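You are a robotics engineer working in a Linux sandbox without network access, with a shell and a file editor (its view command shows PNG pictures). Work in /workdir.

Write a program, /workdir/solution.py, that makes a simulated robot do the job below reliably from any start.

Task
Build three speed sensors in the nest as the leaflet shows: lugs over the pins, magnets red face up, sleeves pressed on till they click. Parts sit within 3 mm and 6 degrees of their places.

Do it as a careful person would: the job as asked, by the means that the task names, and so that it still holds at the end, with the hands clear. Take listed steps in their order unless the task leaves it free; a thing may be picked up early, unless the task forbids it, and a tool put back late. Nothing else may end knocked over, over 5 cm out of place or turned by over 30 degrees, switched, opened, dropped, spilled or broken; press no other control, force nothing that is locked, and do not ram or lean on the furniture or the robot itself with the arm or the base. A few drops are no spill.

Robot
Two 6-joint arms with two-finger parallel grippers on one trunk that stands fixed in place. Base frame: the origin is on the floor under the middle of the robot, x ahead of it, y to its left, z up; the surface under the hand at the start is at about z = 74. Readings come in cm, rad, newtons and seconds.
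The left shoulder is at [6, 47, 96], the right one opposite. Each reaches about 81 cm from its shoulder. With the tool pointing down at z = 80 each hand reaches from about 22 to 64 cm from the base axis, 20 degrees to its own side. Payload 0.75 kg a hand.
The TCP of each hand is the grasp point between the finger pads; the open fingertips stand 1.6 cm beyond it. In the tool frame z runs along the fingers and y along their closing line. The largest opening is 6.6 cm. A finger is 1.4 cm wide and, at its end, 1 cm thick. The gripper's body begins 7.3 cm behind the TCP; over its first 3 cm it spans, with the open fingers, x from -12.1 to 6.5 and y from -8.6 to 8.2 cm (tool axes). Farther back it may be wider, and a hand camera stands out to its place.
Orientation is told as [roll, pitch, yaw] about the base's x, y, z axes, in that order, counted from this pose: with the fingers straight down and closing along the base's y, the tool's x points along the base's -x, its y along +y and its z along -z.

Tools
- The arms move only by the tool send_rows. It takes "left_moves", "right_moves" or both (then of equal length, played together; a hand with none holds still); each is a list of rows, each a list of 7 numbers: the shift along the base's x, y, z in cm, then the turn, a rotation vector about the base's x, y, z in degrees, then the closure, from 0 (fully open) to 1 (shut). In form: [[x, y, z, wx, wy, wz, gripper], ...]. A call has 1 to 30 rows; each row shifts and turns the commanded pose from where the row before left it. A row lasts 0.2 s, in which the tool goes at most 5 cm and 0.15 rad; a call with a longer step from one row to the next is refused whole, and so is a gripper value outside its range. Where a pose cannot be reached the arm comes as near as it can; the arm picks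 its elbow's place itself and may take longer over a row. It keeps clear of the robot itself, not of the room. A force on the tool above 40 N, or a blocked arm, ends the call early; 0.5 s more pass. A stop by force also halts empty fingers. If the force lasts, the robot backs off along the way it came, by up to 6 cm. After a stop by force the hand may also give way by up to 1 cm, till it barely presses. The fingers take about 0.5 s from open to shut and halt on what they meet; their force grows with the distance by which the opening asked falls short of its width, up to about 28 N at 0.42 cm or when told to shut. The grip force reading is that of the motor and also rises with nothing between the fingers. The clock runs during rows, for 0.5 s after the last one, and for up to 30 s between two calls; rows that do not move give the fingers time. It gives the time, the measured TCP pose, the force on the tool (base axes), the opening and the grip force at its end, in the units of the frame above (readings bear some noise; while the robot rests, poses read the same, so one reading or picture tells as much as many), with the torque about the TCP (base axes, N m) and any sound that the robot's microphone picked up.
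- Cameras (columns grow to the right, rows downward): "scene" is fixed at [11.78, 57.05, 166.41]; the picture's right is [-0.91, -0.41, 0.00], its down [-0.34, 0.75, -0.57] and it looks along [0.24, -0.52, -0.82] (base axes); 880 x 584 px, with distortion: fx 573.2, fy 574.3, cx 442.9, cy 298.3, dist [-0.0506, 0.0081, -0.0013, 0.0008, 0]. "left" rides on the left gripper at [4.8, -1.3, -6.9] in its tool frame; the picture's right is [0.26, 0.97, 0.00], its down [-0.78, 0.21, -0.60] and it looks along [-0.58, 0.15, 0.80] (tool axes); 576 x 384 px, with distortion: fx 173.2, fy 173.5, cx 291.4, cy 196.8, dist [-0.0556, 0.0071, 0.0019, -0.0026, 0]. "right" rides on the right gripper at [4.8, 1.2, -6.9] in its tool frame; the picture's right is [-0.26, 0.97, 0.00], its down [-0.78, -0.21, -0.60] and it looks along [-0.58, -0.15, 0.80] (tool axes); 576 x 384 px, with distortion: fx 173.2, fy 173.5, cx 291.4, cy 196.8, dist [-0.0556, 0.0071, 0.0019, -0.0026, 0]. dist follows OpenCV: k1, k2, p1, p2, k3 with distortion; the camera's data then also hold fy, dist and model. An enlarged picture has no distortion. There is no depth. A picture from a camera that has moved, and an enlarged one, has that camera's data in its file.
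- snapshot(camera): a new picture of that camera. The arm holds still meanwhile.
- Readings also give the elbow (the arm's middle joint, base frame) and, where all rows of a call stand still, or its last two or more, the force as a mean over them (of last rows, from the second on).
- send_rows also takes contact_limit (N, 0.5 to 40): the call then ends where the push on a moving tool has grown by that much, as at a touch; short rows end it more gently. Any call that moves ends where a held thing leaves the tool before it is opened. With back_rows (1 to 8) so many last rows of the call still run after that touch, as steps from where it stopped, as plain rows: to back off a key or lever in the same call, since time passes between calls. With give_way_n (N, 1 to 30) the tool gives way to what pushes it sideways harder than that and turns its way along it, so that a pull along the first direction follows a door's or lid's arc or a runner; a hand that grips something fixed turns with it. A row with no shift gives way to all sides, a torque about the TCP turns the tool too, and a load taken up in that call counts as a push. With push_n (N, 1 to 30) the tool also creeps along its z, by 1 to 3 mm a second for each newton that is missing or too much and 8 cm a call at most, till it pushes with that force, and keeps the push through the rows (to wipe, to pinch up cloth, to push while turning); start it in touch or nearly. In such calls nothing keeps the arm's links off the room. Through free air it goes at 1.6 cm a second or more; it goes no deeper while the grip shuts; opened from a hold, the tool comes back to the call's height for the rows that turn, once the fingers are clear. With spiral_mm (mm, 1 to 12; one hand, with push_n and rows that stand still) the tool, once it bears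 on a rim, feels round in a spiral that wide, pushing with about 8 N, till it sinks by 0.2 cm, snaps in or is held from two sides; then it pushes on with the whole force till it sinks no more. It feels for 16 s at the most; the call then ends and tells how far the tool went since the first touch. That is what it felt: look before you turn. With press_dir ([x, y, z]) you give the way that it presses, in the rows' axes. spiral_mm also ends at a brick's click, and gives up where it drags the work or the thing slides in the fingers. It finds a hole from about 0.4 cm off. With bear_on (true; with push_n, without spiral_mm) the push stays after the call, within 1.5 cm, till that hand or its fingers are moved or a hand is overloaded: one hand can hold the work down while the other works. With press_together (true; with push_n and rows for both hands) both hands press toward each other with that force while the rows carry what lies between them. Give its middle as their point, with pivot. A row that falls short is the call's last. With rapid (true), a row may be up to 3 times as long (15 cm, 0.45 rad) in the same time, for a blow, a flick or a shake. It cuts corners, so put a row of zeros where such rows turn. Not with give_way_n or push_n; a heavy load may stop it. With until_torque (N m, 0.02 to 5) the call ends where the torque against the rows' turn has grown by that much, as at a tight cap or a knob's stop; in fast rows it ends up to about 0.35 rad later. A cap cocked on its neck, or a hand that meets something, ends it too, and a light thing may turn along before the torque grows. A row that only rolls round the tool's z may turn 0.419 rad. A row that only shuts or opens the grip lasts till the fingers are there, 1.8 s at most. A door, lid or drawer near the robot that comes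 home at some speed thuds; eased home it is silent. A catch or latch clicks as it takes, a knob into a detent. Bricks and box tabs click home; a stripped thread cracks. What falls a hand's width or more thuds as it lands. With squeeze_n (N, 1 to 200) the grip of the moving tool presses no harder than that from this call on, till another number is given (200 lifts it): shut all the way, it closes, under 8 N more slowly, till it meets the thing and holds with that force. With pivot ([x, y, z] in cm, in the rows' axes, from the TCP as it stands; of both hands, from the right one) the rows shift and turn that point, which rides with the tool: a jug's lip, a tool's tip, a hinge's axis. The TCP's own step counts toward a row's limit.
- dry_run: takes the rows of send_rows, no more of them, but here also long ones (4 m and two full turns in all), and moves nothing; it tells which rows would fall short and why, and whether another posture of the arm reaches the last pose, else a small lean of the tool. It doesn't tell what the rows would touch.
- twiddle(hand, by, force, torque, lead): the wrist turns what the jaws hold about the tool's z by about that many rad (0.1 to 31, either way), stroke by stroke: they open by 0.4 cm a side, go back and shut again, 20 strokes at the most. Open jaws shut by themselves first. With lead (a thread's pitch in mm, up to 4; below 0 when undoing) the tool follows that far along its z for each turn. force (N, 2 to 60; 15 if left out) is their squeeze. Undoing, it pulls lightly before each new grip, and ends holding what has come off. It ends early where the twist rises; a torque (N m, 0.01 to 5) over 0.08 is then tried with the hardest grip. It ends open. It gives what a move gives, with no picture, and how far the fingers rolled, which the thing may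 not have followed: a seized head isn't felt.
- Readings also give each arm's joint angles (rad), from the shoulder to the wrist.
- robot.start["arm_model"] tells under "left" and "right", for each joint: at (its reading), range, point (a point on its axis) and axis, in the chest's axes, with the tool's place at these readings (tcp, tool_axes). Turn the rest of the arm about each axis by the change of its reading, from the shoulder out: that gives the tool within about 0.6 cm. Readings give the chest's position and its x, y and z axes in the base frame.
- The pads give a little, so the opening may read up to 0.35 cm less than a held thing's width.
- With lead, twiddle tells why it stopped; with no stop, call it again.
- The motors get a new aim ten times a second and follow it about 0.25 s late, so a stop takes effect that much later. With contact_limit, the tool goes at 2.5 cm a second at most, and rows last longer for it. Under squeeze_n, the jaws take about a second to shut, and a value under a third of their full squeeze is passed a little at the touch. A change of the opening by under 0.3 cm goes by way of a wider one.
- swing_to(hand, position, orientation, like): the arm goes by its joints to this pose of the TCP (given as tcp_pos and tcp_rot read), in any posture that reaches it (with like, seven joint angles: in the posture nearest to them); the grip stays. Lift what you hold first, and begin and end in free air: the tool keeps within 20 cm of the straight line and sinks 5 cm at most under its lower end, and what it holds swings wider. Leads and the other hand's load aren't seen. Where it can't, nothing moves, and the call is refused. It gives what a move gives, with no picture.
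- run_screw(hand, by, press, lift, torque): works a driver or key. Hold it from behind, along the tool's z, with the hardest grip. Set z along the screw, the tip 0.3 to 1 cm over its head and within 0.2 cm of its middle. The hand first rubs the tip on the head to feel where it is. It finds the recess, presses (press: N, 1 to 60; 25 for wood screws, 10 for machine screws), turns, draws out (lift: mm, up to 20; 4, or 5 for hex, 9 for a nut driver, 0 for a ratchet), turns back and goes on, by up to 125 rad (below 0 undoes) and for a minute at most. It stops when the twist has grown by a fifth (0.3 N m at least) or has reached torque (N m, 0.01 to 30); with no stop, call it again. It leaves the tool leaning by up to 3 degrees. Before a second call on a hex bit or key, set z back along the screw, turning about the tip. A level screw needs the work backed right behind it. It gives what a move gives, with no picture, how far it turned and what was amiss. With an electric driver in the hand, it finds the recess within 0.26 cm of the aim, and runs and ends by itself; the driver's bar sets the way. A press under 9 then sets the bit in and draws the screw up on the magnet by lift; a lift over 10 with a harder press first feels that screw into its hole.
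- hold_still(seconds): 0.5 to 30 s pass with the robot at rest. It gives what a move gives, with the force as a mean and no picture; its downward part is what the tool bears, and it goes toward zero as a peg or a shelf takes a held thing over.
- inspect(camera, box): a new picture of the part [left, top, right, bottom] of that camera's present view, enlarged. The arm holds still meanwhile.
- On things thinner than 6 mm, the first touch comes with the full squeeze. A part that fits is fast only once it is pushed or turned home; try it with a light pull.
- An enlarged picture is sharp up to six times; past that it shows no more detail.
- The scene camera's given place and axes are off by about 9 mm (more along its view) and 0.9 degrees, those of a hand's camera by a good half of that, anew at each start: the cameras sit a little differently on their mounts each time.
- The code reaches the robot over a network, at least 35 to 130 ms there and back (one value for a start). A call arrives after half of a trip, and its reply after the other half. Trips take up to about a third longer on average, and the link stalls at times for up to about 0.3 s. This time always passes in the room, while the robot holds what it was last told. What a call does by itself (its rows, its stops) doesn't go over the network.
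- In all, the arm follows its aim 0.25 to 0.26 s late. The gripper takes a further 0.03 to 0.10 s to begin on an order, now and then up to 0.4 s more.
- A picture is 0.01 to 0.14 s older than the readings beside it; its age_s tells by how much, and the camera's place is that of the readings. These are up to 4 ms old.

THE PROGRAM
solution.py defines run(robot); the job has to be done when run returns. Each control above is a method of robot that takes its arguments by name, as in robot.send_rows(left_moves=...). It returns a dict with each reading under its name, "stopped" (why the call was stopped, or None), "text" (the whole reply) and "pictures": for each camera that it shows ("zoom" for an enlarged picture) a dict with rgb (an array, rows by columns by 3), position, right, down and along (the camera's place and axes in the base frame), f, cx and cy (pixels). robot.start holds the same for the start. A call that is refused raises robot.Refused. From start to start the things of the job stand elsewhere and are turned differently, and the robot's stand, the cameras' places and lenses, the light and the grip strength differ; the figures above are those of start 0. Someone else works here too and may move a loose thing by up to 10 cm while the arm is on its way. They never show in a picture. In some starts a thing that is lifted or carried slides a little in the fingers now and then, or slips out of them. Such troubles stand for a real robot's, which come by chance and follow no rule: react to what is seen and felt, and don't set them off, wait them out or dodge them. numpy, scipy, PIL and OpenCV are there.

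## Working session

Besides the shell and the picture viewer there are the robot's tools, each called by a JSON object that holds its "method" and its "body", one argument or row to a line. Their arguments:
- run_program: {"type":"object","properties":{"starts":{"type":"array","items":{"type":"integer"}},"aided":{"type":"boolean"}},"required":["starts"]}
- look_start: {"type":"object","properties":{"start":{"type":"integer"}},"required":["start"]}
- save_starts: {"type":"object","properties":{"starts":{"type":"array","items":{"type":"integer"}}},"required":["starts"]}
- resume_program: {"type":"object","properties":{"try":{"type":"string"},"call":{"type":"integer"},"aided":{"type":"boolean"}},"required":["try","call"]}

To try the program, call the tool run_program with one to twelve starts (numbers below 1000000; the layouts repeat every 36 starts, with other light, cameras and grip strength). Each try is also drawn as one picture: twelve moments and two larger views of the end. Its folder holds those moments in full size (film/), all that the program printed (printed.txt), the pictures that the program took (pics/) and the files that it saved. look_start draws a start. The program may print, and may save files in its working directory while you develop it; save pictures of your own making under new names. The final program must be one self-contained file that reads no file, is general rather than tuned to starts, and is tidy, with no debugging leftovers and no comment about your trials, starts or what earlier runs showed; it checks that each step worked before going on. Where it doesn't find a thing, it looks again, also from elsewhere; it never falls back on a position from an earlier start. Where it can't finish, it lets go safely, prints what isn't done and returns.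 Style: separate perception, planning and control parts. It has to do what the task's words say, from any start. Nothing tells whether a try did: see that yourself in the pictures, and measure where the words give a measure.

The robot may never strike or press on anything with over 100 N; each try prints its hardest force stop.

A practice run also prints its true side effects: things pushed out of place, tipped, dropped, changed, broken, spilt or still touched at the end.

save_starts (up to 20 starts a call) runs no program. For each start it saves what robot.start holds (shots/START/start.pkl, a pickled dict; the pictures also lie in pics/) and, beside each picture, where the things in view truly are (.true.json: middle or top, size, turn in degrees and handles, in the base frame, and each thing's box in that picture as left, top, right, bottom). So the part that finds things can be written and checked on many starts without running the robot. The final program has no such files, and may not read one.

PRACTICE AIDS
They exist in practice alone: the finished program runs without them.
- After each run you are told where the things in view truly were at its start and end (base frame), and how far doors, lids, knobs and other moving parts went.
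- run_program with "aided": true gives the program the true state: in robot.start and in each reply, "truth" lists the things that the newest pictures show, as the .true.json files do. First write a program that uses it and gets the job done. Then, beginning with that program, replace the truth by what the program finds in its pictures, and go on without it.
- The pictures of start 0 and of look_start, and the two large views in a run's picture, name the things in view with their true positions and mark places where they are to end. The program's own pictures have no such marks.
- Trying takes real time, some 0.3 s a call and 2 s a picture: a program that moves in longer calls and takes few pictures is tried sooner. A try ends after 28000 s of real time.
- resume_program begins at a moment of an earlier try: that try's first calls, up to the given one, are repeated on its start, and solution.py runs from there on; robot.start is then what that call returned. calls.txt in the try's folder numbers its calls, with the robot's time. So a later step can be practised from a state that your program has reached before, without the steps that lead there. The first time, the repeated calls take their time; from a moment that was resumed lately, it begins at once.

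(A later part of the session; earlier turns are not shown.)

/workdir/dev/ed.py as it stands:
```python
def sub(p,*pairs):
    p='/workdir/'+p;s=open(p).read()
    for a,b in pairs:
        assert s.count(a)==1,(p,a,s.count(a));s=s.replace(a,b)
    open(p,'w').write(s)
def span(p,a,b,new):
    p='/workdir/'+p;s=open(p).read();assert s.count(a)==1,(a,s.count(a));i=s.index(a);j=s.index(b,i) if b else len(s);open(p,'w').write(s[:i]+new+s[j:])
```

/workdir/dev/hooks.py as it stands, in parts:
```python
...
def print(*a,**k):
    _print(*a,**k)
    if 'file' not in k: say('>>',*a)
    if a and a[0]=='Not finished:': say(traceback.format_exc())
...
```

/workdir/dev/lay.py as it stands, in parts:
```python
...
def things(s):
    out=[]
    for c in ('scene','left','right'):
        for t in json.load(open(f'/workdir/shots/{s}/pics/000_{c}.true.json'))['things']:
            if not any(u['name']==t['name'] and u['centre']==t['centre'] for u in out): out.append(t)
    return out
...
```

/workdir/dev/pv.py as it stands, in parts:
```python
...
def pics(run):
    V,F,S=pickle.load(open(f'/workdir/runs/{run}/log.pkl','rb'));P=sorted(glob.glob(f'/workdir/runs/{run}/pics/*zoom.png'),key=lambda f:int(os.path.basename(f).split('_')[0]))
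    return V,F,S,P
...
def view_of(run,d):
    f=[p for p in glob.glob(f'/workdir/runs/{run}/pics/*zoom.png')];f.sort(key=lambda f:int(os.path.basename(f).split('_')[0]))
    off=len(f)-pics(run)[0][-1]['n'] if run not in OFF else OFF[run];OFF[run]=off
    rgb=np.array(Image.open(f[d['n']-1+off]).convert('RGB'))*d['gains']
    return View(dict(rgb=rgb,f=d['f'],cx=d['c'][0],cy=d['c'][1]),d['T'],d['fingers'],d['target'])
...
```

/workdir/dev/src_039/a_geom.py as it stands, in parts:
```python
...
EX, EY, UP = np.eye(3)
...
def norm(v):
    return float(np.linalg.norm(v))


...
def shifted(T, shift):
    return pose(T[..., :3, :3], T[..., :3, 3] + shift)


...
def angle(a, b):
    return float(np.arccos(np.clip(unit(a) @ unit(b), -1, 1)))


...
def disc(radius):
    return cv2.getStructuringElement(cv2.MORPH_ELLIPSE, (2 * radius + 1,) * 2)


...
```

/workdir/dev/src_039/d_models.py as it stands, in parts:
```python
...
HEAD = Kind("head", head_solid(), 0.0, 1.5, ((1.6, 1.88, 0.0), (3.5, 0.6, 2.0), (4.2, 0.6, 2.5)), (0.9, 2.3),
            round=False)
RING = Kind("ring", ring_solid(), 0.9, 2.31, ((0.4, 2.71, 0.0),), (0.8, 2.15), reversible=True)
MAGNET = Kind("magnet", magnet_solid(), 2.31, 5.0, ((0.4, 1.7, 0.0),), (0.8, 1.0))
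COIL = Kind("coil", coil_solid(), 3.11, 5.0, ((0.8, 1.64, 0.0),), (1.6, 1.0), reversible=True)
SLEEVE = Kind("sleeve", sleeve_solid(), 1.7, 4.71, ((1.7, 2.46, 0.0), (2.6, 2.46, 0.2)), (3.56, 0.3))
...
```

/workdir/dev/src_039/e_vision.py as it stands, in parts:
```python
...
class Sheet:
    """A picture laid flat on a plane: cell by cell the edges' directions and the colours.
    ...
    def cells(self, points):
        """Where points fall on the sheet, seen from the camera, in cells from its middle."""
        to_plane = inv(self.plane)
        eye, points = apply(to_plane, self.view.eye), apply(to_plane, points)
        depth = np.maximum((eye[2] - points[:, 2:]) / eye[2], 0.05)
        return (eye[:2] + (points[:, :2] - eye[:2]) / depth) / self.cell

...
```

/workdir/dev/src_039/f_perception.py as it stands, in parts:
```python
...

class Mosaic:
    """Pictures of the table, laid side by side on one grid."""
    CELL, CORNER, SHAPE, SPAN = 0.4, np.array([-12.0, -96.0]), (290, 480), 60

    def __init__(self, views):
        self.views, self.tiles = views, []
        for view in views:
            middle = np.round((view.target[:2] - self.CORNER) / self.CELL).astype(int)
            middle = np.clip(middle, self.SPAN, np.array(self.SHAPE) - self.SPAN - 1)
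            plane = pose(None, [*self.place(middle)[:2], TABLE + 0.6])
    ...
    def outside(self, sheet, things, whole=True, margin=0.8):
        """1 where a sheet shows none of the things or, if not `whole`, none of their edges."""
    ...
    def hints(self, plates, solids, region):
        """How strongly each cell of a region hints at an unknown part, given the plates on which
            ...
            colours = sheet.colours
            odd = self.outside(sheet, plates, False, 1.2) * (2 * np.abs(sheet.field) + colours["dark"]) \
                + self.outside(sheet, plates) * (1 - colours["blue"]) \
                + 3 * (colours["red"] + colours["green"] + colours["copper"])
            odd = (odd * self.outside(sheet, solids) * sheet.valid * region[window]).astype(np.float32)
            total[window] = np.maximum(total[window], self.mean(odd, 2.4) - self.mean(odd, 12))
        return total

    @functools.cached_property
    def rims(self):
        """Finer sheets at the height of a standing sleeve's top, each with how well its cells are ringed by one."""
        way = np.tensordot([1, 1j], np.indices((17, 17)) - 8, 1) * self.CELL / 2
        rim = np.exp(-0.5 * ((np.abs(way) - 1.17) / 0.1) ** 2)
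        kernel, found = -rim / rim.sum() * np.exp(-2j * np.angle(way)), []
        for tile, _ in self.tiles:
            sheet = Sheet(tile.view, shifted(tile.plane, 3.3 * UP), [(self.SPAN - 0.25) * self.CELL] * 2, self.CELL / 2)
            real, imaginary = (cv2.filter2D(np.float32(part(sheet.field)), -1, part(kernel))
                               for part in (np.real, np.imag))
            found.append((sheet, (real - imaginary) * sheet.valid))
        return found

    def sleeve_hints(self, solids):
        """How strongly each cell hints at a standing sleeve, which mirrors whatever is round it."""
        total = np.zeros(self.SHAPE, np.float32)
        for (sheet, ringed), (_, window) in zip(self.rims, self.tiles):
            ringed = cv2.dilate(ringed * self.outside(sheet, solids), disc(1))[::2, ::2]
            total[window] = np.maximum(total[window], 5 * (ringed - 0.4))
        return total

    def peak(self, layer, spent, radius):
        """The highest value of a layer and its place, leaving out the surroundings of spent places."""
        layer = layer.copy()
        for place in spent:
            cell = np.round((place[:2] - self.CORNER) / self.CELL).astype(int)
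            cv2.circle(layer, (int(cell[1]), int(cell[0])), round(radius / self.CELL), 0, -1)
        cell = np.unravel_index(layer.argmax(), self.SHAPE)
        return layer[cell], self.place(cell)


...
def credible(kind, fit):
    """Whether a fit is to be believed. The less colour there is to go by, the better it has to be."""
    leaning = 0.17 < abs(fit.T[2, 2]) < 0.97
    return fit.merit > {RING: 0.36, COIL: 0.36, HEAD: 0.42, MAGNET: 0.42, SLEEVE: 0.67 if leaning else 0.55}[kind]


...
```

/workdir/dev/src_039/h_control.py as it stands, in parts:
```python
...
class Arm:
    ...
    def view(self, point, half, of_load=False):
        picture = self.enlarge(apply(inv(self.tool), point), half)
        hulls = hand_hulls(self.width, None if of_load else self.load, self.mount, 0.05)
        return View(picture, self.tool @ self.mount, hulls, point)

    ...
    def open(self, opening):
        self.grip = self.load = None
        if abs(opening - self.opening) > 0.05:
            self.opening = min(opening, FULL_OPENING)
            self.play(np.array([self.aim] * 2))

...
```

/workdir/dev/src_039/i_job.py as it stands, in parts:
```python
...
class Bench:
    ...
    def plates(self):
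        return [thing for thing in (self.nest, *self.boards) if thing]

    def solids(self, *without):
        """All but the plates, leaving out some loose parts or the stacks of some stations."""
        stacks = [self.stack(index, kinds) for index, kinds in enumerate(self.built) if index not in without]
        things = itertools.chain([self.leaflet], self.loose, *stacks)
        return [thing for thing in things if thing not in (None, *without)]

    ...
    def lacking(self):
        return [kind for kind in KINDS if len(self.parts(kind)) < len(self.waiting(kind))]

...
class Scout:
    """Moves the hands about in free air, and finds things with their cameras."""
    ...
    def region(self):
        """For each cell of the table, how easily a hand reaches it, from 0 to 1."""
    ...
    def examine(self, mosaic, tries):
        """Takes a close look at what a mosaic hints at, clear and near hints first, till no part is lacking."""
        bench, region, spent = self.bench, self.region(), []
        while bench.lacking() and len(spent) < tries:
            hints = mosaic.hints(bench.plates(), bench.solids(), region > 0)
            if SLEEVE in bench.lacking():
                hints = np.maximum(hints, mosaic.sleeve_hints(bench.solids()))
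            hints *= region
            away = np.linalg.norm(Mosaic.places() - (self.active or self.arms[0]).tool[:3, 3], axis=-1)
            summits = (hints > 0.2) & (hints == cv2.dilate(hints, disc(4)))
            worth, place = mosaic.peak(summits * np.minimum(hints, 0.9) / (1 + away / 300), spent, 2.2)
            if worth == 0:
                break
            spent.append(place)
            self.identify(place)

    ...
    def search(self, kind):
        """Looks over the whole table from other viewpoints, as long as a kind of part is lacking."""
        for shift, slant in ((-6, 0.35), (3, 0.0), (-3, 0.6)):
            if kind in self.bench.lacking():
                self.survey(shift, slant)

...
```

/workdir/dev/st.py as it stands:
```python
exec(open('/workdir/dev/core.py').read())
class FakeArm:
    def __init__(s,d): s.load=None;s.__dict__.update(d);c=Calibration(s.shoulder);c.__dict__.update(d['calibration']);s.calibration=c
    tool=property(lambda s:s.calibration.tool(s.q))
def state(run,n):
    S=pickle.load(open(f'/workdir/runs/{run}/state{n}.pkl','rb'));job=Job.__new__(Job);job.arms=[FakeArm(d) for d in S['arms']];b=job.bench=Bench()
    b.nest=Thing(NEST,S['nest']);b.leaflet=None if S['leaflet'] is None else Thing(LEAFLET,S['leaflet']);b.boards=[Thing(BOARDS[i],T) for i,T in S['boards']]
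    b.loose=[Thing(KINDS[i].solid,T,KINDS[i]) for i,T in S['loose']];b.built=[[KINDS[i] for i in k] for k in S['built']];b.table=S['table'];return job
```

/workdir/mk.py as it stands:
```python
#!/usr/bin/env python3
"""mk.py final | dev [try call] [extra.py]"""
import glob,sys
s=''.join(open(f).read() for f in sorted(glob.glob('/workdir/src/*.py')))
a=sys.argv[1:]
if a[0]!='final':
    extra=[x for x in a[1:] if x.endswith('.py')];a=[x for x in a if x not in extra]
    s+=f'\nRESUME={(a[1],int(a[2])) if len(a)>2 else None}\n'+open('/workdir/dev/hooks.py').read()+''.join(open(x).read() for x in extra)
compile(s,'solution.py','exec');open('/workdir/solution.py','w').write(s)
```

View /tmp/m.png

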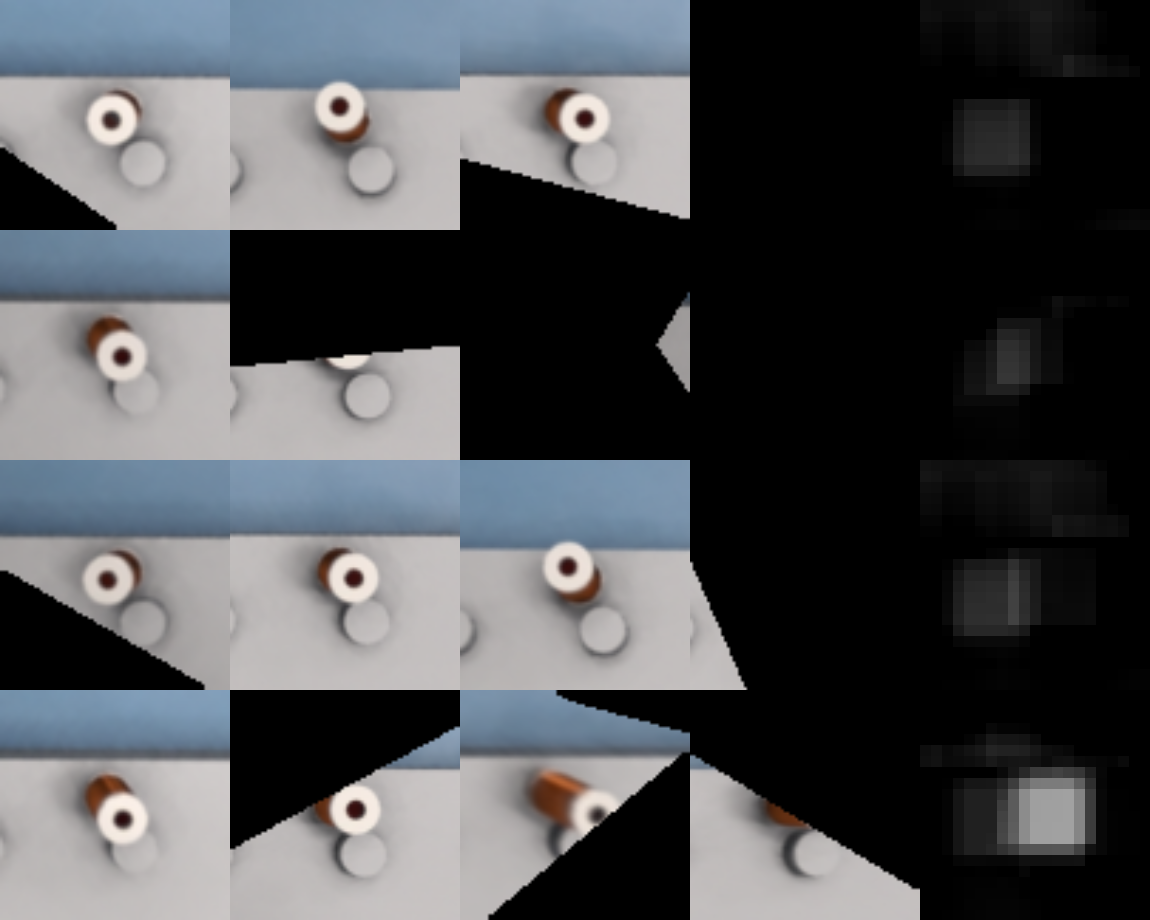

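```bash
cd /workdir && export OMP_NUM_THREADS=1; cat > dev/v20.py <<'E'
"""hints at true parts in first surveys, with new cues"""
exec(open('/workdir/dev/pv.py').read().split("if __name__")[0])
import re
def bores(m,solids):
    total=np.zeros(m.SHAPE,np.float32);way=np.hypot(*(np.indices((9,9))-4));ring=(np.abs(way-2.9)<0.45).astype(np.uint8)
    for tile,window in m.tiles:
        sheet=Sheet(tile.view,shifted(tile.plane,1.4*UP),[(m.SPAN-0.25)*m.CELL]*2,m.CELL/2)
        level=(sheet.rgb.min(-1)*sheet.valid/tile.view.bright).astype(np.float32)
        d=(cv2.erode(level,ring)-level)*sheet.valid*m.outside(sheet,solids)
        total[window]=np.maximum(total[window],cv2.dilate(d,disc(1))[::2,::2])
    return total
for run in sys.argv[1:]:
    V,F,S,P=pics(run);log=open(f'/workdir/runs/{run}/log.txt').read()
    n0=min(int(f[5:-4]) for f in os.listdir(f'/workdir/runs/{run}') if f.startswith('state'));job=state(run,n0);b=job.bench
    lo=int(re.search(r'\[(\d+) \d+s\] nest \[',log)[1]);hi=int(re.search(r'\[(\d+) \d+s\] boards',log)[1])
    vs=[view_of(run,d) for d in V if lo<d['call']<=hi and d['by']=='look'];m=Mosaic(vs)
    sc=Scout.__new__(Scout);sc.bench=b;region=sc.region()
    h=m.hints(b.plates(),[b.leaflet] if b.leaflet else [],region>0)*region;bo=bores(m,[])*(region>0)
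    parts=[(t.kind.name,t.middle,t.T[2,2]) for t in b.loose]
    if run=='039_start153': parts.append(('coil',np.array([37.3,-31.45,75.67]),1))
    def at(l,p,r=4): c=m.cells(p);return float(l[c[0]-r:c[0]+r+1,c[1]-r:c[1]+r+1].max())
    out=[f'{k}{"^" if p[2]>74+{"head":9,"ring":.7,"magnet":.7,"coil":1.1}[k] else ""}{"" if z>.9 else "(t)"} {at(h,p):.2f}' for k,p,z in parts if k!='sleeve' and at(h,p)<0.6]
    coils=[round(at(bo,p),2) for k,p,z in parts if k=='coil'];spent=[p for k,p,z in parts if k=='coil'];false=[]
    for _ in range(6):
        w,p=m.peak(bo,spent,2.5);spent.append(p);false.append(round(float(w),2))
    print(run,out,'bore',coils,'false',false,flush=True)
E
(python3 dev/v20.py $(cd runs; ls -d 039* 034* 033*) > /tmp/a.txt 2>&1 &  python3 dev/v20.py $(cd runs; ls -d 030* 031* 032*) > /tmp/b.txt 2>&1; wait); cat /tmp/a.txt /tmp/b.txt | cut -c1-200
```

```text
033_start112 [] bore [0.87, 0.94, 0.92] false [0.44, 0.42, 0.37, 0.36, 0.34, 0.33]
033_start155 [] bore [1.08, 0.87, 0.9] false [0.69, 0.64, 0.57, 0.36, 0.36, 0.32]
033_start56 [] bore [1.01, 0.08, 1.09] false [0.59, 0.38, 0.32, 0.31, 0.29, 0.28]
033_start60 [] bore [1.02, 1.08, 1.21] false [0.61, 0.57, 0.51, 0.45, 0.39, 0.38]
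033_start61 [] bore [1.16, 1.03, 0.96] false [0.88, 0.83, 0.81, 0.51, 0.47, 0.43]
033_start84 [] bore [1.11, 1.17, 1.13] false [0.65, 0.56, 0.48, 0.4, 0.39, 0.37]
034_start117 ['coil^ 0.21'] bore [0.98, 1.03, 1.03] false [0.52, 0.45, 0.38, 0.38, 0.36, 0.35]
034_start148 [] bore [1.17, 1.06, 1.08] false [0.76, 0.39, 0.39, 0.37, 0.36, 0.33]
034_start191 [] bore [1.08, 0.97, 0.97] false [0.82, 0.72, 0.59, 0.35, 0.34, 0.31]
034_start41 [] bore [1.05, 1.01, 0.87] false [0.79, 0.75, 0.57, 0.42, 0.41, 0.38]
034_start52 [] bore [1.19, 0.96, 1.1] false [0.47, 0.46, 0.44, 0.42, 0.41, 0.41]
034_start53 [] bore [1.09, 1.03, 0.91] false [0.52, 0.43, 0.39, 0.38, 0.36, 0.33]
039_start120 [] bore [0.94, 1.09, 1.11] false [0.61, 0.47, 0.4, 0.33, 0.31, 0.29]
039_start153 ['coil^ 0.12'] bore [1.1, 1.14, 1.28] false [0.65, 0.54, 0.49, 0.45, 0.4, 0.4]
039_start77 [] bore [1.13, 0.98, 1.07] false [0.74, 0.55, 0.52, 0.5, 0.48, 0.43]
039_start89 [] bore [0.85, 1.17, 1.17] false [0.73, 0.61, 0.45, 0.44, 0.43, 0.4]
039_start92 [] bore [0.03, 1.18, 1.12] false [0.42, 0.39, 0.36, 0.33, 0.32, 0.31]
039_start95 [] bore [1.0, 0.96, 1.07] false [0.7, 0.5, 0.5, 0.47, 0.46, 0.44]
030_start40 [] bore [1.2, 1.08, 1.04] false [0.78, 0.6, 0.37, 0.36, 0.36, 0.34]
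030_start45 [] bore [1.23, 1.14] false [1.31, 0.71, 0.45, 0.43, 0.4, 0.4]
030_start48 [] bore [1.0, 1.0, 1.08] false [0.52, 0.52, 0.44, 0.41, 0.38, 0.38]
030_start75 [] bore [1.15, 1.28, 1.22] false [0.79, 0.67, 0.53, 0.43, 0.42, 0.41]
030_start83 [] bore [1.15, 1.14, 1.14] false [0.87, 0.73, 0.56, 0.37, 0.34, 0.32]
030_start91 [] bore [1.06, 0.85, 1.0] false [0.84, 0.48, 0.38, 0.36, 0.36, 0.34]
031_start111 [] bore [1.08, 1.12, 1.2] false [0.69, 0.51, 0.47, 0.43, 0.39, 0.37]
031_start119 ['head 0.60'] bore [1.06, 1.16, 1.03] false [0.67, 0.58, 0.35, 0.34, 0.26, 0.26]
031_start76 [] bore [1.24, 0.92, 1.05] false [0.5, 0.5, 0.48, 0.45, 0.39, 0.38]
031_start79 [] bore [0.97, 1.15, 1.31] false [0.9, 0.73, 0.45, 0.42, 0.37, 0.36]
031_start81 [] bore [1.07, 1.13] false [1.18, 0.65, 0.57, 0.48, 0.38, 0.29]
031_start86 [] bore [1.1, 0.92, 1.22] false [0.73, 0.63, 0.46, 0.44, 0.43, 0.4]
032_start20 [] bore [0.92, 0.06, 1.09] false [0.51, 0.45, 0.37, 0.36, 0.34, 0.33]
032_start21 [] bore [0.92, 0.93, 1.12] false [0.63, 0.53, 0.49, 0.44, 0.4, 0.38]
032_start22 [] bore [0.97, 1.12, 1.11] false [0.68, 0.67, 0.67, 0.42, 0.4, 0.39]
032_start23 [] bore [0.89, 0.72, 1.09] false [0.59, 0.49, 0.47, 0.47, 0.45, 0.42]
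032_start24 [] bore [1.14, 1.07, 1.09] false [0.83, 0.51, 0.46, 0.45, 0.43, 0.42]
032_start25 [] bore [1.1, 1.16, 1.19] false [0.97, 0.85, 0.59, 0.52, 0.51, 0.51]
```

```bash
cd /workdir && grep "MOVE magnet" runs/0[23]*/log.txt | awk '{for(i=1;i<=NF;i++) if($i=="tilt") t=$(i+1); if(t>10) print}' | cut -c1-120 | head -20; echo; grep "MOVE sleeve" runs/03*/log.txt | awk '{for(i=1;i<=NF;i++) if($i=="tilt") t=$(i+1); if(t>10) print}' | cut -c1-120 | head -30; for r in runs/03[0-49]*/; do echo -n "$(basename $r):$(grep -c 'boards' $r/log.txt)/$(grep -c 'identify' $r/log.txt) "; done
```

```text
runs/026_start15/log.txt:[721 1194s] MOVE magnet [49.07 -5.58 76.94] tilt 180.0 yaw -0 to 1 stops 169
runs/026_start15/log.txt:[750 1241s] MOVE magnet [ 39.   -17.87  74.86] tilt 89.6 yaw 31 to 1 stops 1
runs/026_start15/log.txt:[785 1295s] MOVE magnet [ 38.94 -18.12  74.5 ] tilt 90.2 yaw -1 to 1 stops 1
runs/026_start15/log.txt:[796 1309s] MOVE magnet [ 38.85 -16.36  74.52] tilt 180.0 yaw -0 to 1 stops 169
runs/026_start15/log.txt:[804 1324s] MOVE magnet [ 38.85 -16.38  74.52] tilt 180.0 yaw -0 to 1 stops 169
runs/026_start15/log.txt:[812 1340s] MOVE magnet [ 38.82 -16.39  74.5 ] tilt 180.0 yaw 0 to 1 stops 169
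runs/026_start15/log.txt:[820 1355s] MOVE magnet [ 38.81 -16.39  74.54] tilt 180.0 yaw -0 to 1 stops 169
runs/026_start15/log.txt:[828 1371s] MOVE magnet [ 38.81 -16.39  74.54] tilt 180.0 yaw -0 to 1 stops 169
runs/026_start15/log.txt:[836 1389s] MOVE magnet [ 38.81 -16.39  74.55] tilt 180.0 yaw -0 to 1 stops 169
runs/026_start15/log.txt:[844 1406s] MOVE magnet [ 38.83 -16.4   74.55] tilt 180.0 yaw -0 to 1 stops 169
runs/026_start15/log.txt:[852 1422s] MOVE magnet [ 38.81 -16.39  74.54] tilt 180.0 yaw -0 to 1 stops 169
runs/027_start10/log.txt:[460 791s] MOVE magnet [34.28 22.26 74.79] tilt 44.1 yaw 134 to 2 stops 1
runs/028_start55/log.txt:[456 813s] MOVE magnet [37.01  4.95 74.81] tilt 31.6 yaw 59 to 1 stops 1
runs/030_start91/log.txt:[484 838s] MOVE magnet [37.2   5.04 74.76] tilt 29.8 yaw 120 to 0 stops 169

runs/030_start75/log.txt:[752 1220s] MOVE sleeve [ 29.77 -23.12  75.18] tilt 90.0 yaw 4 to 2 stops 169
runs/030_start75/log.txt:[833 1343s] MOVE sleeve [33.96 12.07 75.2 ] tilt 89.9 yaw 132 to 2 stops 1
runs/030_start75/log.txt:[931 1472s] MOVE sleeve [ 34.01 -11.99  75.21] tilt 90.0 yaw 61 to 2 stops 1
runs/030_start75/log.txt:[943 1502s] MOVE sleeve [37.72 -7.   75.27] tilt 90.1 yaw -33 to 2 stops 1
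runs/030_start75/log.txt:[1057 1650s] MOVE sleeve [ 56.04 -11.98  75.31] tilt 90.6 yaw 91 to 2 stops 1
runs/030_start75/log.txt:[1162 1786s] MOVE sleeve [33.95  6.03 75.2 ] tilt 90.5 yaw -17 to 2 stops 1
runs/030_start83/log.txt:[1166 2146s] MOVE sleeve [ 27.66 -22.36  75.16] tilt 89.9 yaw -180 to 2 stops 169
runs/030_start83/log.txt:[1194 2193s] MOVE sleeve [30.03 -5.98 75.25] tilt 90.2 yaw 114 to 2 stops 1
runs/030_start91/log.txt:[708 1143s] MOVE sleeve [ 36.04 -21.61  75.13] tilt 90.0 yaw 91 to 0 stops 169
runs/030_start91/log.txt:[736 1187s] MOVE sleeve [ 30.03 -11.93  75.16] tilt 89.9 yaw 43 to 0 stops 1
runs/030_start91/log.txt:[779 1253s] MOVE sleeve [ 28.42 -32.74  75.23] tilt 90.0 yaw -0 to 2 stops 169
runs/030_start91/log.txt:[809 1304s] MOVE sleeve [ 30.14 -17.78  75.15] tilt 90.6 yaw 79 to 2 stops 1
runs/031_start111/log.txt:[746 1199s] MOVE sleeve [ 29.88 -23.2   75.15] tilt 90.4 yaw 1 to 2 stops 169
runs/031_start119/log.txt:[963 1711s] MOVE sleeve [ 27.59 -22.38  75.15] tilt 90.1 yaw 5 to 2 stops 169
runs/031_start119/log.txt:[991 1756s] MOVE sleeve [30.04 -6.   75.27] tilt 90.2 yaw 89 to 2 stops 1
runs/031_start86/log.txt:[812 1313s] MOVE sleeve [ 40.09 -27.11  75.18] tilt 89.8 yaw 90 to 1 stops 169
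runs/031_start86/log.txt:[839 1352s] MOVE sleeve [ 35.   -18.09  75.22] tilt 90.1 yaw -13 to 1 stops 1
runs/032_start20/log.txt:[1366 3820s] MOVE sleeve [42.32 84.84 75.31] tilt 85.7 yaw -180 to 1 stops 1
runs/032_start20/log.txt:[1441 3929s] MOVE sleeve [42.21 84.76 75.31] tilt 87.7 yaw 180 to 1 stops 169
runs/032_start20/log.txt:[1461 3964s] MOVE sleeve [42.84 84.4  74.73] tilt 87.5 yaw 180 to 1 stops 169
runs/032_start21/log.txt:[789 1351s] MOVE sleeve [49.15  8.78 75.19] tilt 90.0 yaw 165 to 2 stops 169
runs/032_start21/log.txt:[819 1407s] MOVE sleeve [29.96  6.07 75.19] tilt 89.8 yaw 68 to 2 stops 1
runs/033_start155/log.txt:[903 1633s] MOVE sleeve [ 27.56 -22.39  75.14] tilt 89.9 yaw -180 to 2 stops 169
runs/033_start155/log.txt:[932 1681s] MOVE sleeve [30.09 -5.94 75.24] tilt 90.4 yaw 60 to 2 stops 1
runs/034_start191/log.txt:[830 1471s] MOVE sleeve [ 27.53 -22.45  75.08] tilt 89.8 yaw -180 to 2 stops 169
runs/034_start191/log.txt:[858 1517s] MOVE sleeve [30.02 -5.94 75.23] tilt 90.2 yaw 96 to 2 stops 1
030_start40:1/16 030_start45:2/94 030_start48:1/20 030_start75:1/16 030_start83:2/27 030_start91:1/16 031_start111:1/16 031_start119:1/25 031_start76:1/17 031_start79:1/16 031_start81:2/90 031_start86:1/16 032_start20:4/163 032_start21:1/25 032_start22:1/17 032_start23:1/36 032_start24:1/17 032_start25:2/68 033_start112:1/18 033_start155:1/20 033_start56:1/30 033_start60:1/15 033_start61:1/15 033_start84:1/15 034_start117:1/58 034_start148:1/16 034_start191:1/20 034_start41:1/28 034_start52:1/17 034_start53:1/15 039_start120:1/16 039_start153:4/129 039_start77:1/17 039_start89:1/18 039_start92:1/34 039_start95:1/15 
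```

```bash
cd /workdir && export OMP_NUM_THREADS=1; python3 dev/pv.py 039_start153 188 190 192 983; cat runs/03[0-49]*/log.txt | grep "identify sleeve" | python3 -c "
import sys,re
rows=[]
for l in sys.stdin:
    m=re.search(r'identify (\w+) e([\d.]+) c([\d.]+) n(\d+) \[(.*?)\] tilt ([\d.]+)',l)
    k,e,c,n,p,t=m.groups();rows.append((float(e),float(t),n,p))
for x in sorted(rows):
    if 0.48<x[0]<0.74 and not 10<abs(x[1]-90)<76 or 0.56<x[0]<0.74: print(*x)
"
```

```text
0.49 89.7 401  77.9  -38.97  75.62
0.51 89.7 401  77.73 -39.    75.73
0.52 87.6 364 41.99 84.99 75.16
0.52 93.4 388 42.32 86.84 75.25
0.53 85.7 600 42.32 84.84 75.31
0.53 86.8 389 51.48 84.86 75.2 
0.53 89.3 374 42.63  7.31 75.13
0.57 22.8 316  47.37 -10.85  78.73
0.66 0.2 573  48.21 -21.45  76.64
0.72 90.4 364  29.88 -23.2   75.15
0.73 90.0 373  36.04 -21.61  75.13
```

View /tmp/m.png

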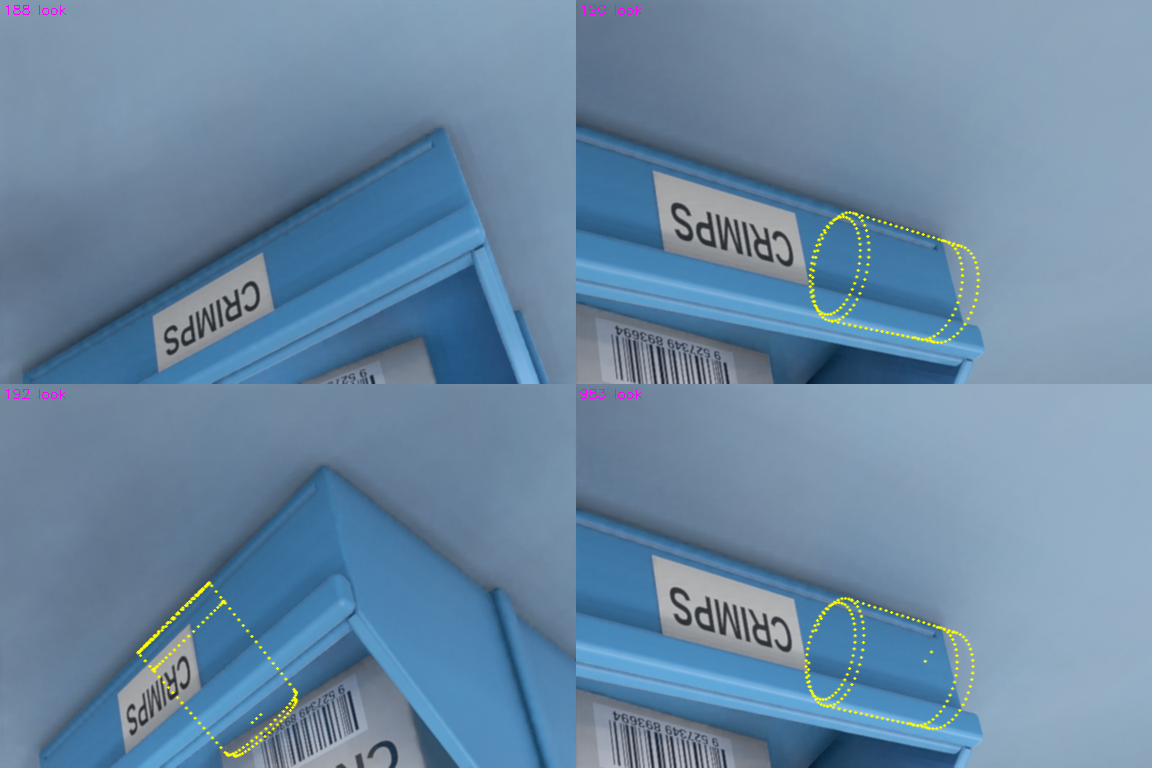

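```bash
cd /workdir && export OMP_NUM_THREADS=1; python3 - <<'E'
exec(open('/workdir/dev/ed.py').read())
span('src/f_perception.py','''    @functools.cached_property
    def rims(self):''','''    def peak(self''','''    @functools.cached_property
    def signs(self):
        """For the kinds that show little colour from above: finer sheets at the height of a standing
        part's top, each with how strongly its cells hint at one."""
        def sheets(height):
            half = [(self.SPAN - 0.25) * self.CELL] * 2
            return [Sheet(tile.view, shifted(tile.plane, height * UP), half, self.CELL / 2) for tile, _ in self.tiles]

        return {SLEEVE: [(sheet, 5 * (rims(sheet) - 0.4)) for sheet in sheets(3.3)],
                COIL: [(sheet, 2 * (bores(sheet) - 0.58)) for sheet in sheets(1.4)]}

    def hints_at(self, kind, solids):
        """How strongly each cell hints at a standing part of one kind that is none of the known things."""
        total = np.zeros(self.SHAPE, np.float32)
        for (sheet, sign), (_, window) in zip(self.signs.get(kind, ()), self.tiles):
            sign = cv2.dilate(sign * sheet.valid * self.outside(sheet, solids), disc(1))
            total[window] = np.maximum(total[window], sign[::2, ::2])
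        return total

''')
sub('src/f_perception.py',('''class Mosaic:
''','''def rims(sheet):
    """How well each cell of a sheet is ringed by the rim of a sleeve, which mirrors whatever is round it."""
    way = np.tensordot([1, 1j], np.indices((17, 17)) - 8, 1) * sheet.cell
    rim = np.exp(-0.5 * ((np.abs(way) - 1.17) / 0.1) ** 2)
    kernel = -rim / rim.sum() * np.exp(-2j * np.angle(way))
    real, imaginary = (cv2.filter2D(np.float32(part(sheet.field)), -1, part(kernel)) for part in (np.real, np.imag))
    return real - imaginary


def bores(sheet):
    """How much darker each cell of a sheet is than all of a ring round it, as a coil's bore is in its pale flange."""
    ring = np.abs(np.hypot(*np.indices((9, 9)) - 4) * sheet.cell - 0.58) < 0.09
    level = np.float32(sheet.rgb.min(-1) * sheet.valid / sheet.view.bright)
    return cv2.erode(level, np.uint8(ring)) - level


class Mosaic:
'''),('''    leaning = 0.17 < abs(fit.T[2, 2]) < 0.97
    return fit.merit > {RING: 0.36, COIL: 0.36, HEAD: 0.42, MAGNET: 0.42, SLEEVE: 0.67 if leaning else 0.55}[kind]
''','''    standing, lying = abs(fit.T[2, 2]) > 0.97, abs(fit.T[2, 2]) < 0.17
    least = {RING: 0.36, COIL: 0.36, HEAD: 0.42, MAGNET: 0.42, SLEEVE: 0.55 if standing else 0.6 if lying else 0.67}
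    return fit.merit > least[kind]
'''))
sub('src/i_job.py',('''            hints = mosaic.hints(bench.plates(), bench.solids(), region > 0)
            if SLEEVE in bench.lacking():
                hints = np.maximum(hints, mosaic.sleeve_hints(bench.solids()))
            hints *= region
''','''            hints = region * np.max([mosaic.hints(bench.plates(), bench.solids(), region > 0),
                                     *(mosaic.hints_at(kind, bench.solids()) for kind in bench.lacking())], 0)
'''))
E
./mk.py final; cat dev/core.py; cat > dev/v21.py <<'E'
exec(open('/workdir/dev/pv.py').read().split("if __name__")[0])
import re
for run in sys.argv[1:]:
    V,F,S,P=pics(run);log=open(f'/workdir/runs/{run}/log.txt').read()
    n0=min(int(f[5:-4]) for f in os.listdir(f'/workdir/runs/{run}') if f.startswith('state'));job=state(run,n0);b=job.bench
    lo=int(re.search(r'\[(\d+) \d+s\] nest \[',log)[1]);hi=int(re.search(r'\[(\d+) \d+s\] boards',log)[1])
    m=Mosaic([view_of(run,d) for d in V if lo<d['call']<=hi and d['by']=='look'])
    sc=Scout.__new__(Scout);sc.bench=b;region=sc.region()
    for kind in (COIL,SLEEVE):
        h=m.hints_at(kind,[t for t in b.solids() if t.kind is not kind])*region;spent=[];out=[]
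        for _ in range(6):
            w,p=m.peak(h,spent,2.5);spent.append(p);out.append(f'{w:.2f}@{min(norm((p-t.middle)[:2]) for t in b.parts(kind)):.1f}')
        print(run,kind.name,*out)
E
python3 dev/v21.py 039_start153 034_start117 039_start77 032_start23
```

```text
import pickle,json,glob,time,sys
from PIL import Image
for f in sorted(glob.glob('/workdir/src/*.py')): exec(compile(open(f).read(),f,'exec'))
np.set_printoptions(precision=3,suppress=True,linewidth=170)
def sheet(ims,cols,out='/tmp/m.png'):
    h=max(i.shape[0] for i in ims);w=max(i.shape[1] for i in ims)
    W=np.zeros((h*((len(ims)+cols-1)//cols),w*cols,3),np.uint8)
    for k,i in enumerate(ims): W[k//cols*h:k//cols*h+i.shape[0],k%cols*w:k%cols*w+i.shape[1]]=i
    Image.fromarray(W).save(out)
def draw(v,solid,T,k=1,crop=None,text=None,im=None,col=(255,255,0)):
    if im is None: im=cv2.resize((255*(v.image.clip(0,255)/255.)**.7).astype(np.uint8),None,fx=k,fy=k,interpolation=cv2.INTER_CUBIC)
    L=v.local(apply(T,solid.edges(apply(inv(T),v.eye))[:,:3]))
    for u in v.pixels(L[v.sees(L)]): cv2.circle(im,tuple(np.round(((u+.5)*k-.5)*16).astype(int)),14,col,-1,cv2.LINE_AA,4)
    if crop:
        c=v.pixels(v.local(apply(T,solid.middle)))*k;im=cv2.getRectSubPix(im,(crop,crop),tuple(map(float,c)))
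    if text: cv2.putText(im,text,(3,14),0,.45,(255,0,255),1)
    return im
SH={'left':np.array([6,47.,96]),'right':np.array([6,-47.,96])}
def campose(p):
    u,_,v=np.linalg.svd(np.array([p['right'],p['down'],p['along']]).T);return pose(u@v,p['position'])
def load2(run,want=lambda t:True):
    log=pickle.load(open(f'/workdir/runs/{run}/log.pkl','rb'));o=[];n=2;F=sorted(glob.glob(f'/workdir/runs/{run}/pics/*.png'));st=log[0][2]
    M={h:inv(pose(Rotation.from_euler('xyz',st[h+'_tcp_rot']).as_matrix()@DOWN,st[h+'_tcp_pos']))@campose(st['pictures'][h]) for h in SH}
    for k,c,d in log:
        if k in('move','start'): last=d;continue
        n+=1
        if k.startswith('zoom') and want(d['tag']):
            p=d['pictures']['zoom'];h=k[5:];v=View(dict(p,rgb=np.array(Image.open(F[n]).convert('RGB'))),campose(p));v.hand=h;v.width=last[h+'_width'];v.tag=d['tag']
            v.q=inverse(SH[h],v.T@inv(M[h]));v.M=M[h];o.append(v)
    return o
039_start153 coil 1.40@17.7 1.12@0.5 1.04@0.1 0.14@31.8 0.00@75.0 0.00@75.0
039_start153 sleeve 0.67@0.4 0.44@0.4 0.26@0.4 0.19@23.1 0.18@14.6 0.12@24.4
034_start117 coil 0.91@0.1 0.90@0.2 0.80@0.1 0.00@75.0 0.00@75.0 0.00@75.0
034_start117 sleeve 0.69@0.3 0.49@0.4 0.32@0.6 0.31@14.1 0.28@10.2 0.26@19.5
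039_start77 coil 1.11@0.1 0.98@0.2 0.80@0.3 0.33@13.1 0.00@100.6 0.00@100.6
039_start77 sleeve 1.07@0.2 1.04@0.3 1.04@0.2 0.50@5.9 0.46@24.7 0.30@8.3
032_start23 coil 0.63@0.3 0.55@0.1 0.28@0.4 0.02@15.0 0.00@86.8 0.00@86.8
032_start23 sleeve 1.17@0.1 0.97@0.2 0.67@0.2 0.34@29.3 0.23@9.8 0.10@9.1
```

```bash
cd /workdir && cat src/a_geom.py src/b_kin.py; sed -n 1,54p src/c_solid.py; python3 dev/lint.py; awk 'length>120' solution.py | wc -l; wc -l solution.py; grep -n "open(\|pickle\|import os" solution.py | grep -v "arm.open\|def open"
```

```text
"""Builds three speed sensors in the nest: heads, seal rings, magnets, coils and sleeves, in that order.

The hand cameras find everything by fitting shape models to enlarged pictures. Each part is
gripped, measured in the fingers, lowered into its seat and looked at there before the next one
is taken. A part that cannot be seated from where it lies is first set down in a better pose.

Sections: geometry, kinematics, shapes, models, perception, planning, control and the job.
"""
import contextlib
import copy
import functools
import itertools
from dataclasses import dataclass

import cv2
import numpy as np
from scipy.optimize import least_squares
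from scipy.spatial import ConvexHull
from scipy.spatial.transform import Rotation

# ======================================================================================
# GEOMETRY: poses are 4 x 4 matrices, lengths cm, angles rad
# ======================================================================================

EX, EY, UP = np.eye(3)
DEG = np.pi / 180


def unit(v):
    v = np.asarray(v, float)
    return v / (np.linalg.norm(v, axis=-1, keepdims=True) + 1e-12)


def norm(v):
    return float(np.linalg.norm(v))


def rot(vector):
    return cv2.Rodrigues(np.asarray(vector, float))[0]


def rotvec(R):
    return Rotation.from_matrix(R).as_rotvec()


def pose(R=None, p=(0, 0, 0)):
    """One pose, or an array of poses from arrays of axes and places."""
    R, p = np.eye(3) if R is None else np.asarray(R), np.asarray(p, float)
    T = np.zeros(np.broadcast_shapes(R.shape[:-2], p.shape[:-1]) + (4, 4))
    T[..., :3, :3], T[..., :3, 3], T[..., 3, 3] = R, p, 1
    return T


def inv(T):
    return pose(T[:3, :3].T, -T[:3, :3].T @ T[:3, 3])


def apply(T, points):
    origin = T[..., :3, 3]
    return np.asarray(points, float) @ np.swapaxes(T[..., :3, :3], -1, -2) \
        + (origin if T.ndim == 2 else origin[..., None, :])


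def shifted(T, shift):
    return pose(T[..., :3, :3], T[..., :3, 3] + shift)


def turned(T, vector, about):
    R = rot(vector)
    return pose(R @ T[:3, :3], about + R @ (T[:3, 3] - about))


def between(a, b):
    """Rotation vector of the shortest turn that takes direction a to direction b."""
    axis = np.cross(unit(a), unit(b))
    if norm(axis) < 1e-9:
        axis = np.cross(a, EX if abs(unit(a)[0]) < 0.9 else EY) * 1e-9
    return axis / norm(axis) * np.arctan2(norm(axis), unit(a) @ unit(b))


def angle(a, b):
    return float(np.arccos(np.clip(unit(a) @ unit(b), -1, 1)))


def heading(v):
    return float(np.arctan2(v[1], v[0]))


def direction(azimuth):
    return np.array([np.cos(azimuth), np.sin(azimuth), 0.0])


def difference(A, B):
    """Shift and turn (six numbers, outer axes) that take pose B to pose A."""
    turn = rotvec(A[..., :3, :3] @ np.swapaxes(B[..., :3, :3], -1, -2))
    return np.concatenate([A[..., :3, 3] - B[..., :3, 3], turn], -1)


def nudged(T, step):
    return pose(rot(step[3:]) @ T[:3, :3], T[:3, 3] + step[:3])


def levelled(T, height):
    """A pose set upright at a given height."""
    return pose(spin(2, heading(T[:3, 0])), [*T[:2, 3], height])


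def disc(radius):
    return cv2.getStructuringElement(cv2.MORPH_ELLIPSE, (2 * radius + 1,) * 2)


def grid(*axes):
    """Every combination of the values, as one flat array for each axis."""
    return [a.ravel() for a in np.meshgrid(*axes, indexing="ij")]


# ======================================================================================
# KINEMATICS
# ======================================================================================

SHOULDERS = {"left": np.array([6.0, 47, 96]), "right": np.array([6.0, -47, 96])}
UPPER_ARM, FOREARM, HAND = np.hypot(6.0, 30.0), 30.0, 20.0
ARM_BEND = np.arctan2(30.0, 6.0)
FLANGE = np.array([[0, 0, 1], [0, 1, 0], [-1, 0, 0.0]])
DOWN = np.diag([-1.0, 1.0, -1.0])
JOINT_LOW = np.array([-2.6, -1.5, 0.55, -2.6, 0.22, -2.85])     # clear of stops and singular postures
JOINT_HIGH = np.array([2.6, 1.17, 2.9, 2.6, 2.12, 2.85])


def spin(axis, angles):
    """Rotation matrices about the x, y or z axis (0, 1, 2), for any array of angles."""
    angles = np.asarray(angles, float)
    R = np.zeros(angles.shape + (3, 3))
    i, j = (axis + 1) % 3, (axis + 2) % 3
    R[..., axis, axis] = 1
    R[..., i, i] = R[..., j, j] = np.cos(angles)
    R[..., j, i] = np.sin(angles)
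    R[..., i, j] = -np.sin(angles)
    return R


def tool_axes(azimuth, lean=0.0):
    """The tool pointing down, hand camera away from `azimuth`, fingers leaning towards it."""
    return spin(2, azimuth) @ spin(1, -np.asarray(lean)) @ DOWN


def forward(shoulder, q):
    """Tool poses for joint angles q (..., 6)."""
    upper = spin(2, q[..., 0]) @ spin(1, q[..., 1])
    fore = upper @ spin(1, q[..., 2] - np.pi / 2)
    hand = fore @ spin(0, q[..., 3]) @ spin(1, q[..., 4]) @ spin(0, q[..., 5])
    return pose(hand @ FLANGE, shoulder + upper @ [6.0, 0, 30] + FOREARM * fore[..., 0] + HAND * hand[..., 0])


def inverse(shoulder, T):
    """Joint angles, elbow up, for tool poses T (..., 4, 4); out of reach the arm is stretched."""
    w = T[..., :3, 3] - HAND * T[..., :3, 2] - shoulder
    span = np.linalg.norm(w, axis=-1)
    rise = np.arcsin(w[..., 2] / span)
    spread = (UPPER_ARM ** 2 - FOREARM ** 2) / span
    q0 = np.arctan2(w[..., 1], w[..., 0])
    q1 = ARM_BEND - rise - np.arccos(np.clip((span + spread) / (2 * UPPER_ARM), -1, 1))
    slope = np.arccos(np.clip((span - spread) / (2 * FOREARM), -1, 1)) - rise
    M = np.swapaxes(spin(2, q0) @ spin(1, slope), -1, -2) @ T[..., :3, :3] @ FLANGE.T
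    return np.stack([q0, q1, np.pi / 2 + slope - q1, np.arctan2(M[..., 1, 0], -M[..., 2, 0]),
                     np.arccos(np.clip(M[..., 0, 0], -1, 1)),
                     np.arctan2(M[..., 0, 1], M[..., 0, 2])], -1)


def joint_room(q):
    """How far (rad) the joints are inside their comfortable ranges; below 0 outside."""
    return np.minimum(q - JOINT_LOW, JOINT_HIGH - q).min(-1)


def joint_loads(shoulder, q):
    """The pull of the hand's weight on each joint, in units of a usual load."""
    heights = forward(shoulder, q[..., None, :] + 1e-4 * np.eye(7, 6, -1))[..., 2, :] @ [-2, 0, -10, 1]
    return (heights[..., :1] - heights[..., 1:]) / 1e-4 / [30, 30, 30, 10, 10, 2]


class Calibration:
    """What lies between an arm's joint readings and the true place of its tool.

    The values, in units of their usual size: joint offsets, joint sag under load, a small shift
    and turn at the flange, and the height of the stand.
    """
    USUAL = np.r_[0.02, 0.01, 0.01, 0.05, 0.05, 0.05, 1e-5, 0.003, 0.003, 0.004, 0.004, 0.002,
                  [0.15] * 3, [0.005] * 3, 0.15]

    def __init__(self, shoulder, values=0.0):
        self.offsets, self.sag, flange, lift = np.split(values * self.USUAL, [6, 12, 18])
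        self.shoulder, self.flange = shoulder + lift * UP, nudged(np.eye(4), flange)

    def errors(self, q):
        return self.offsets + self.sag * joint_loads(self.shoulder, q)

    def tool(self, q):
        return forward(self.shoulder, q + self.errors(q)) @ self.flange

    def slopes(self, q, point):
        """How a point in the tool's frame shifts, and how the tool turns, with each joint (columns)."""
        poses = self.tool(q + 1e-4 * np.eye(7, 6, -1)) @ pose(None, point)
        return difference(poses[1:], poses[0]).T / 1e-4

    def joints(self, T):
        """The joint readings at which the tool truly is at T."""
        q = inverse(self.shoulder, T @ inv(self.flange))
        return q - self.errors(q - self.offsets)


# ======================================================================================
# SHAPES: how things look (edges, colours) and what room they take (bodies)
# ======================================================================================

def arc(radius, z, count, centre=(0, 0), start=0.0, end=2 * np.pi):
    """Edge points with their tangents (n x 6) on a level circle."""
    a = start + (np.arange(count) + 0.5) / count * (end - start)
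    return np.c_[centre[0] + radius * np.cos(a), centre[1] + radius * np.sin(a), np.full(count, z),
                 -np.sin(a), np.cos(a), np.zeros(count)]


def line(a, b, count):
    a, b = np.asarray(a, float), np.asarray(b, float)
    share = (np.arange(count)[:, None] + 0.5) / count
    return np.c_[a + share * (b - a), np.tile(unit(b - a), (count, 1))]


def rectangle(hx, hy, corner, z, step, centre=(0, 0)):
    """The straight edges of a level rectangle with rounded corners."""
    x, y = hx - corner, hy - corner
    nx, ny = (max(2, round(2 * half / step)) for half in (x, y))
    sides = [line([s * hx, -y, z], [s * hx, y, z], ny) for s in (1, -1)]
    sides += [line([-x, s * hy, z], [x, s * hy, z], nx) for s in (1, -1)]
    return np.vstack(sides) + [*centre, 0, 0, 0, 0]


def teardrop(radius, small, length, z):
    """The outline round a circle and a smaller one that lies `length` along -x."""
    a = np.pi - np.arccos((radius - small) / length)
    flanks = [line(radius * direction(s * a) + [0, 0, z], small * direction(s * a) + [-length, 0, z], 10)
              for s in (1, -1)]
    return np.vstack([arc(radius, z, 28, (0, 0), -a, a), arc(small, z, 10, (-length, 0), a, 2 * np.pi - a),
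                      *flanks])


def tube(radius, low, high, bore=0.0, centre=(0, 0)):
    return (*centre, radius, radius, radius, low, high, bore or -1e3)


def block(hx, hy, low, high, corner=0.0, centre=(0, 0)):
    return (*centre, hx, hy, corner, low, high, -1e3)


class Solid:
    """A rigid thing in its own frame.

    creases: edges fixed on it; walls: (radius, low, high, x) of cylinders, whose outline moves
    with the eye; bodies: tubes and blocks; marks: points on it, by colour; skin: how deep an
    edge may lie in the bodies and still show.
    """
    SIGHT_STEPS = np.cumsum(np.linspace(0.06, 0.5, 20))

undefined set()
unused []
long []
0
2300 solution.py
```

```bash
cd /workdir && ./mk.py final && cp solution.py dev/final_b.py && rm -rf dev/src_040 && cp -r src dev/src_040 && md5sum solution.py
```

```text
c6f39089131ed3d6d13e15a044376e7c  solution.py
```

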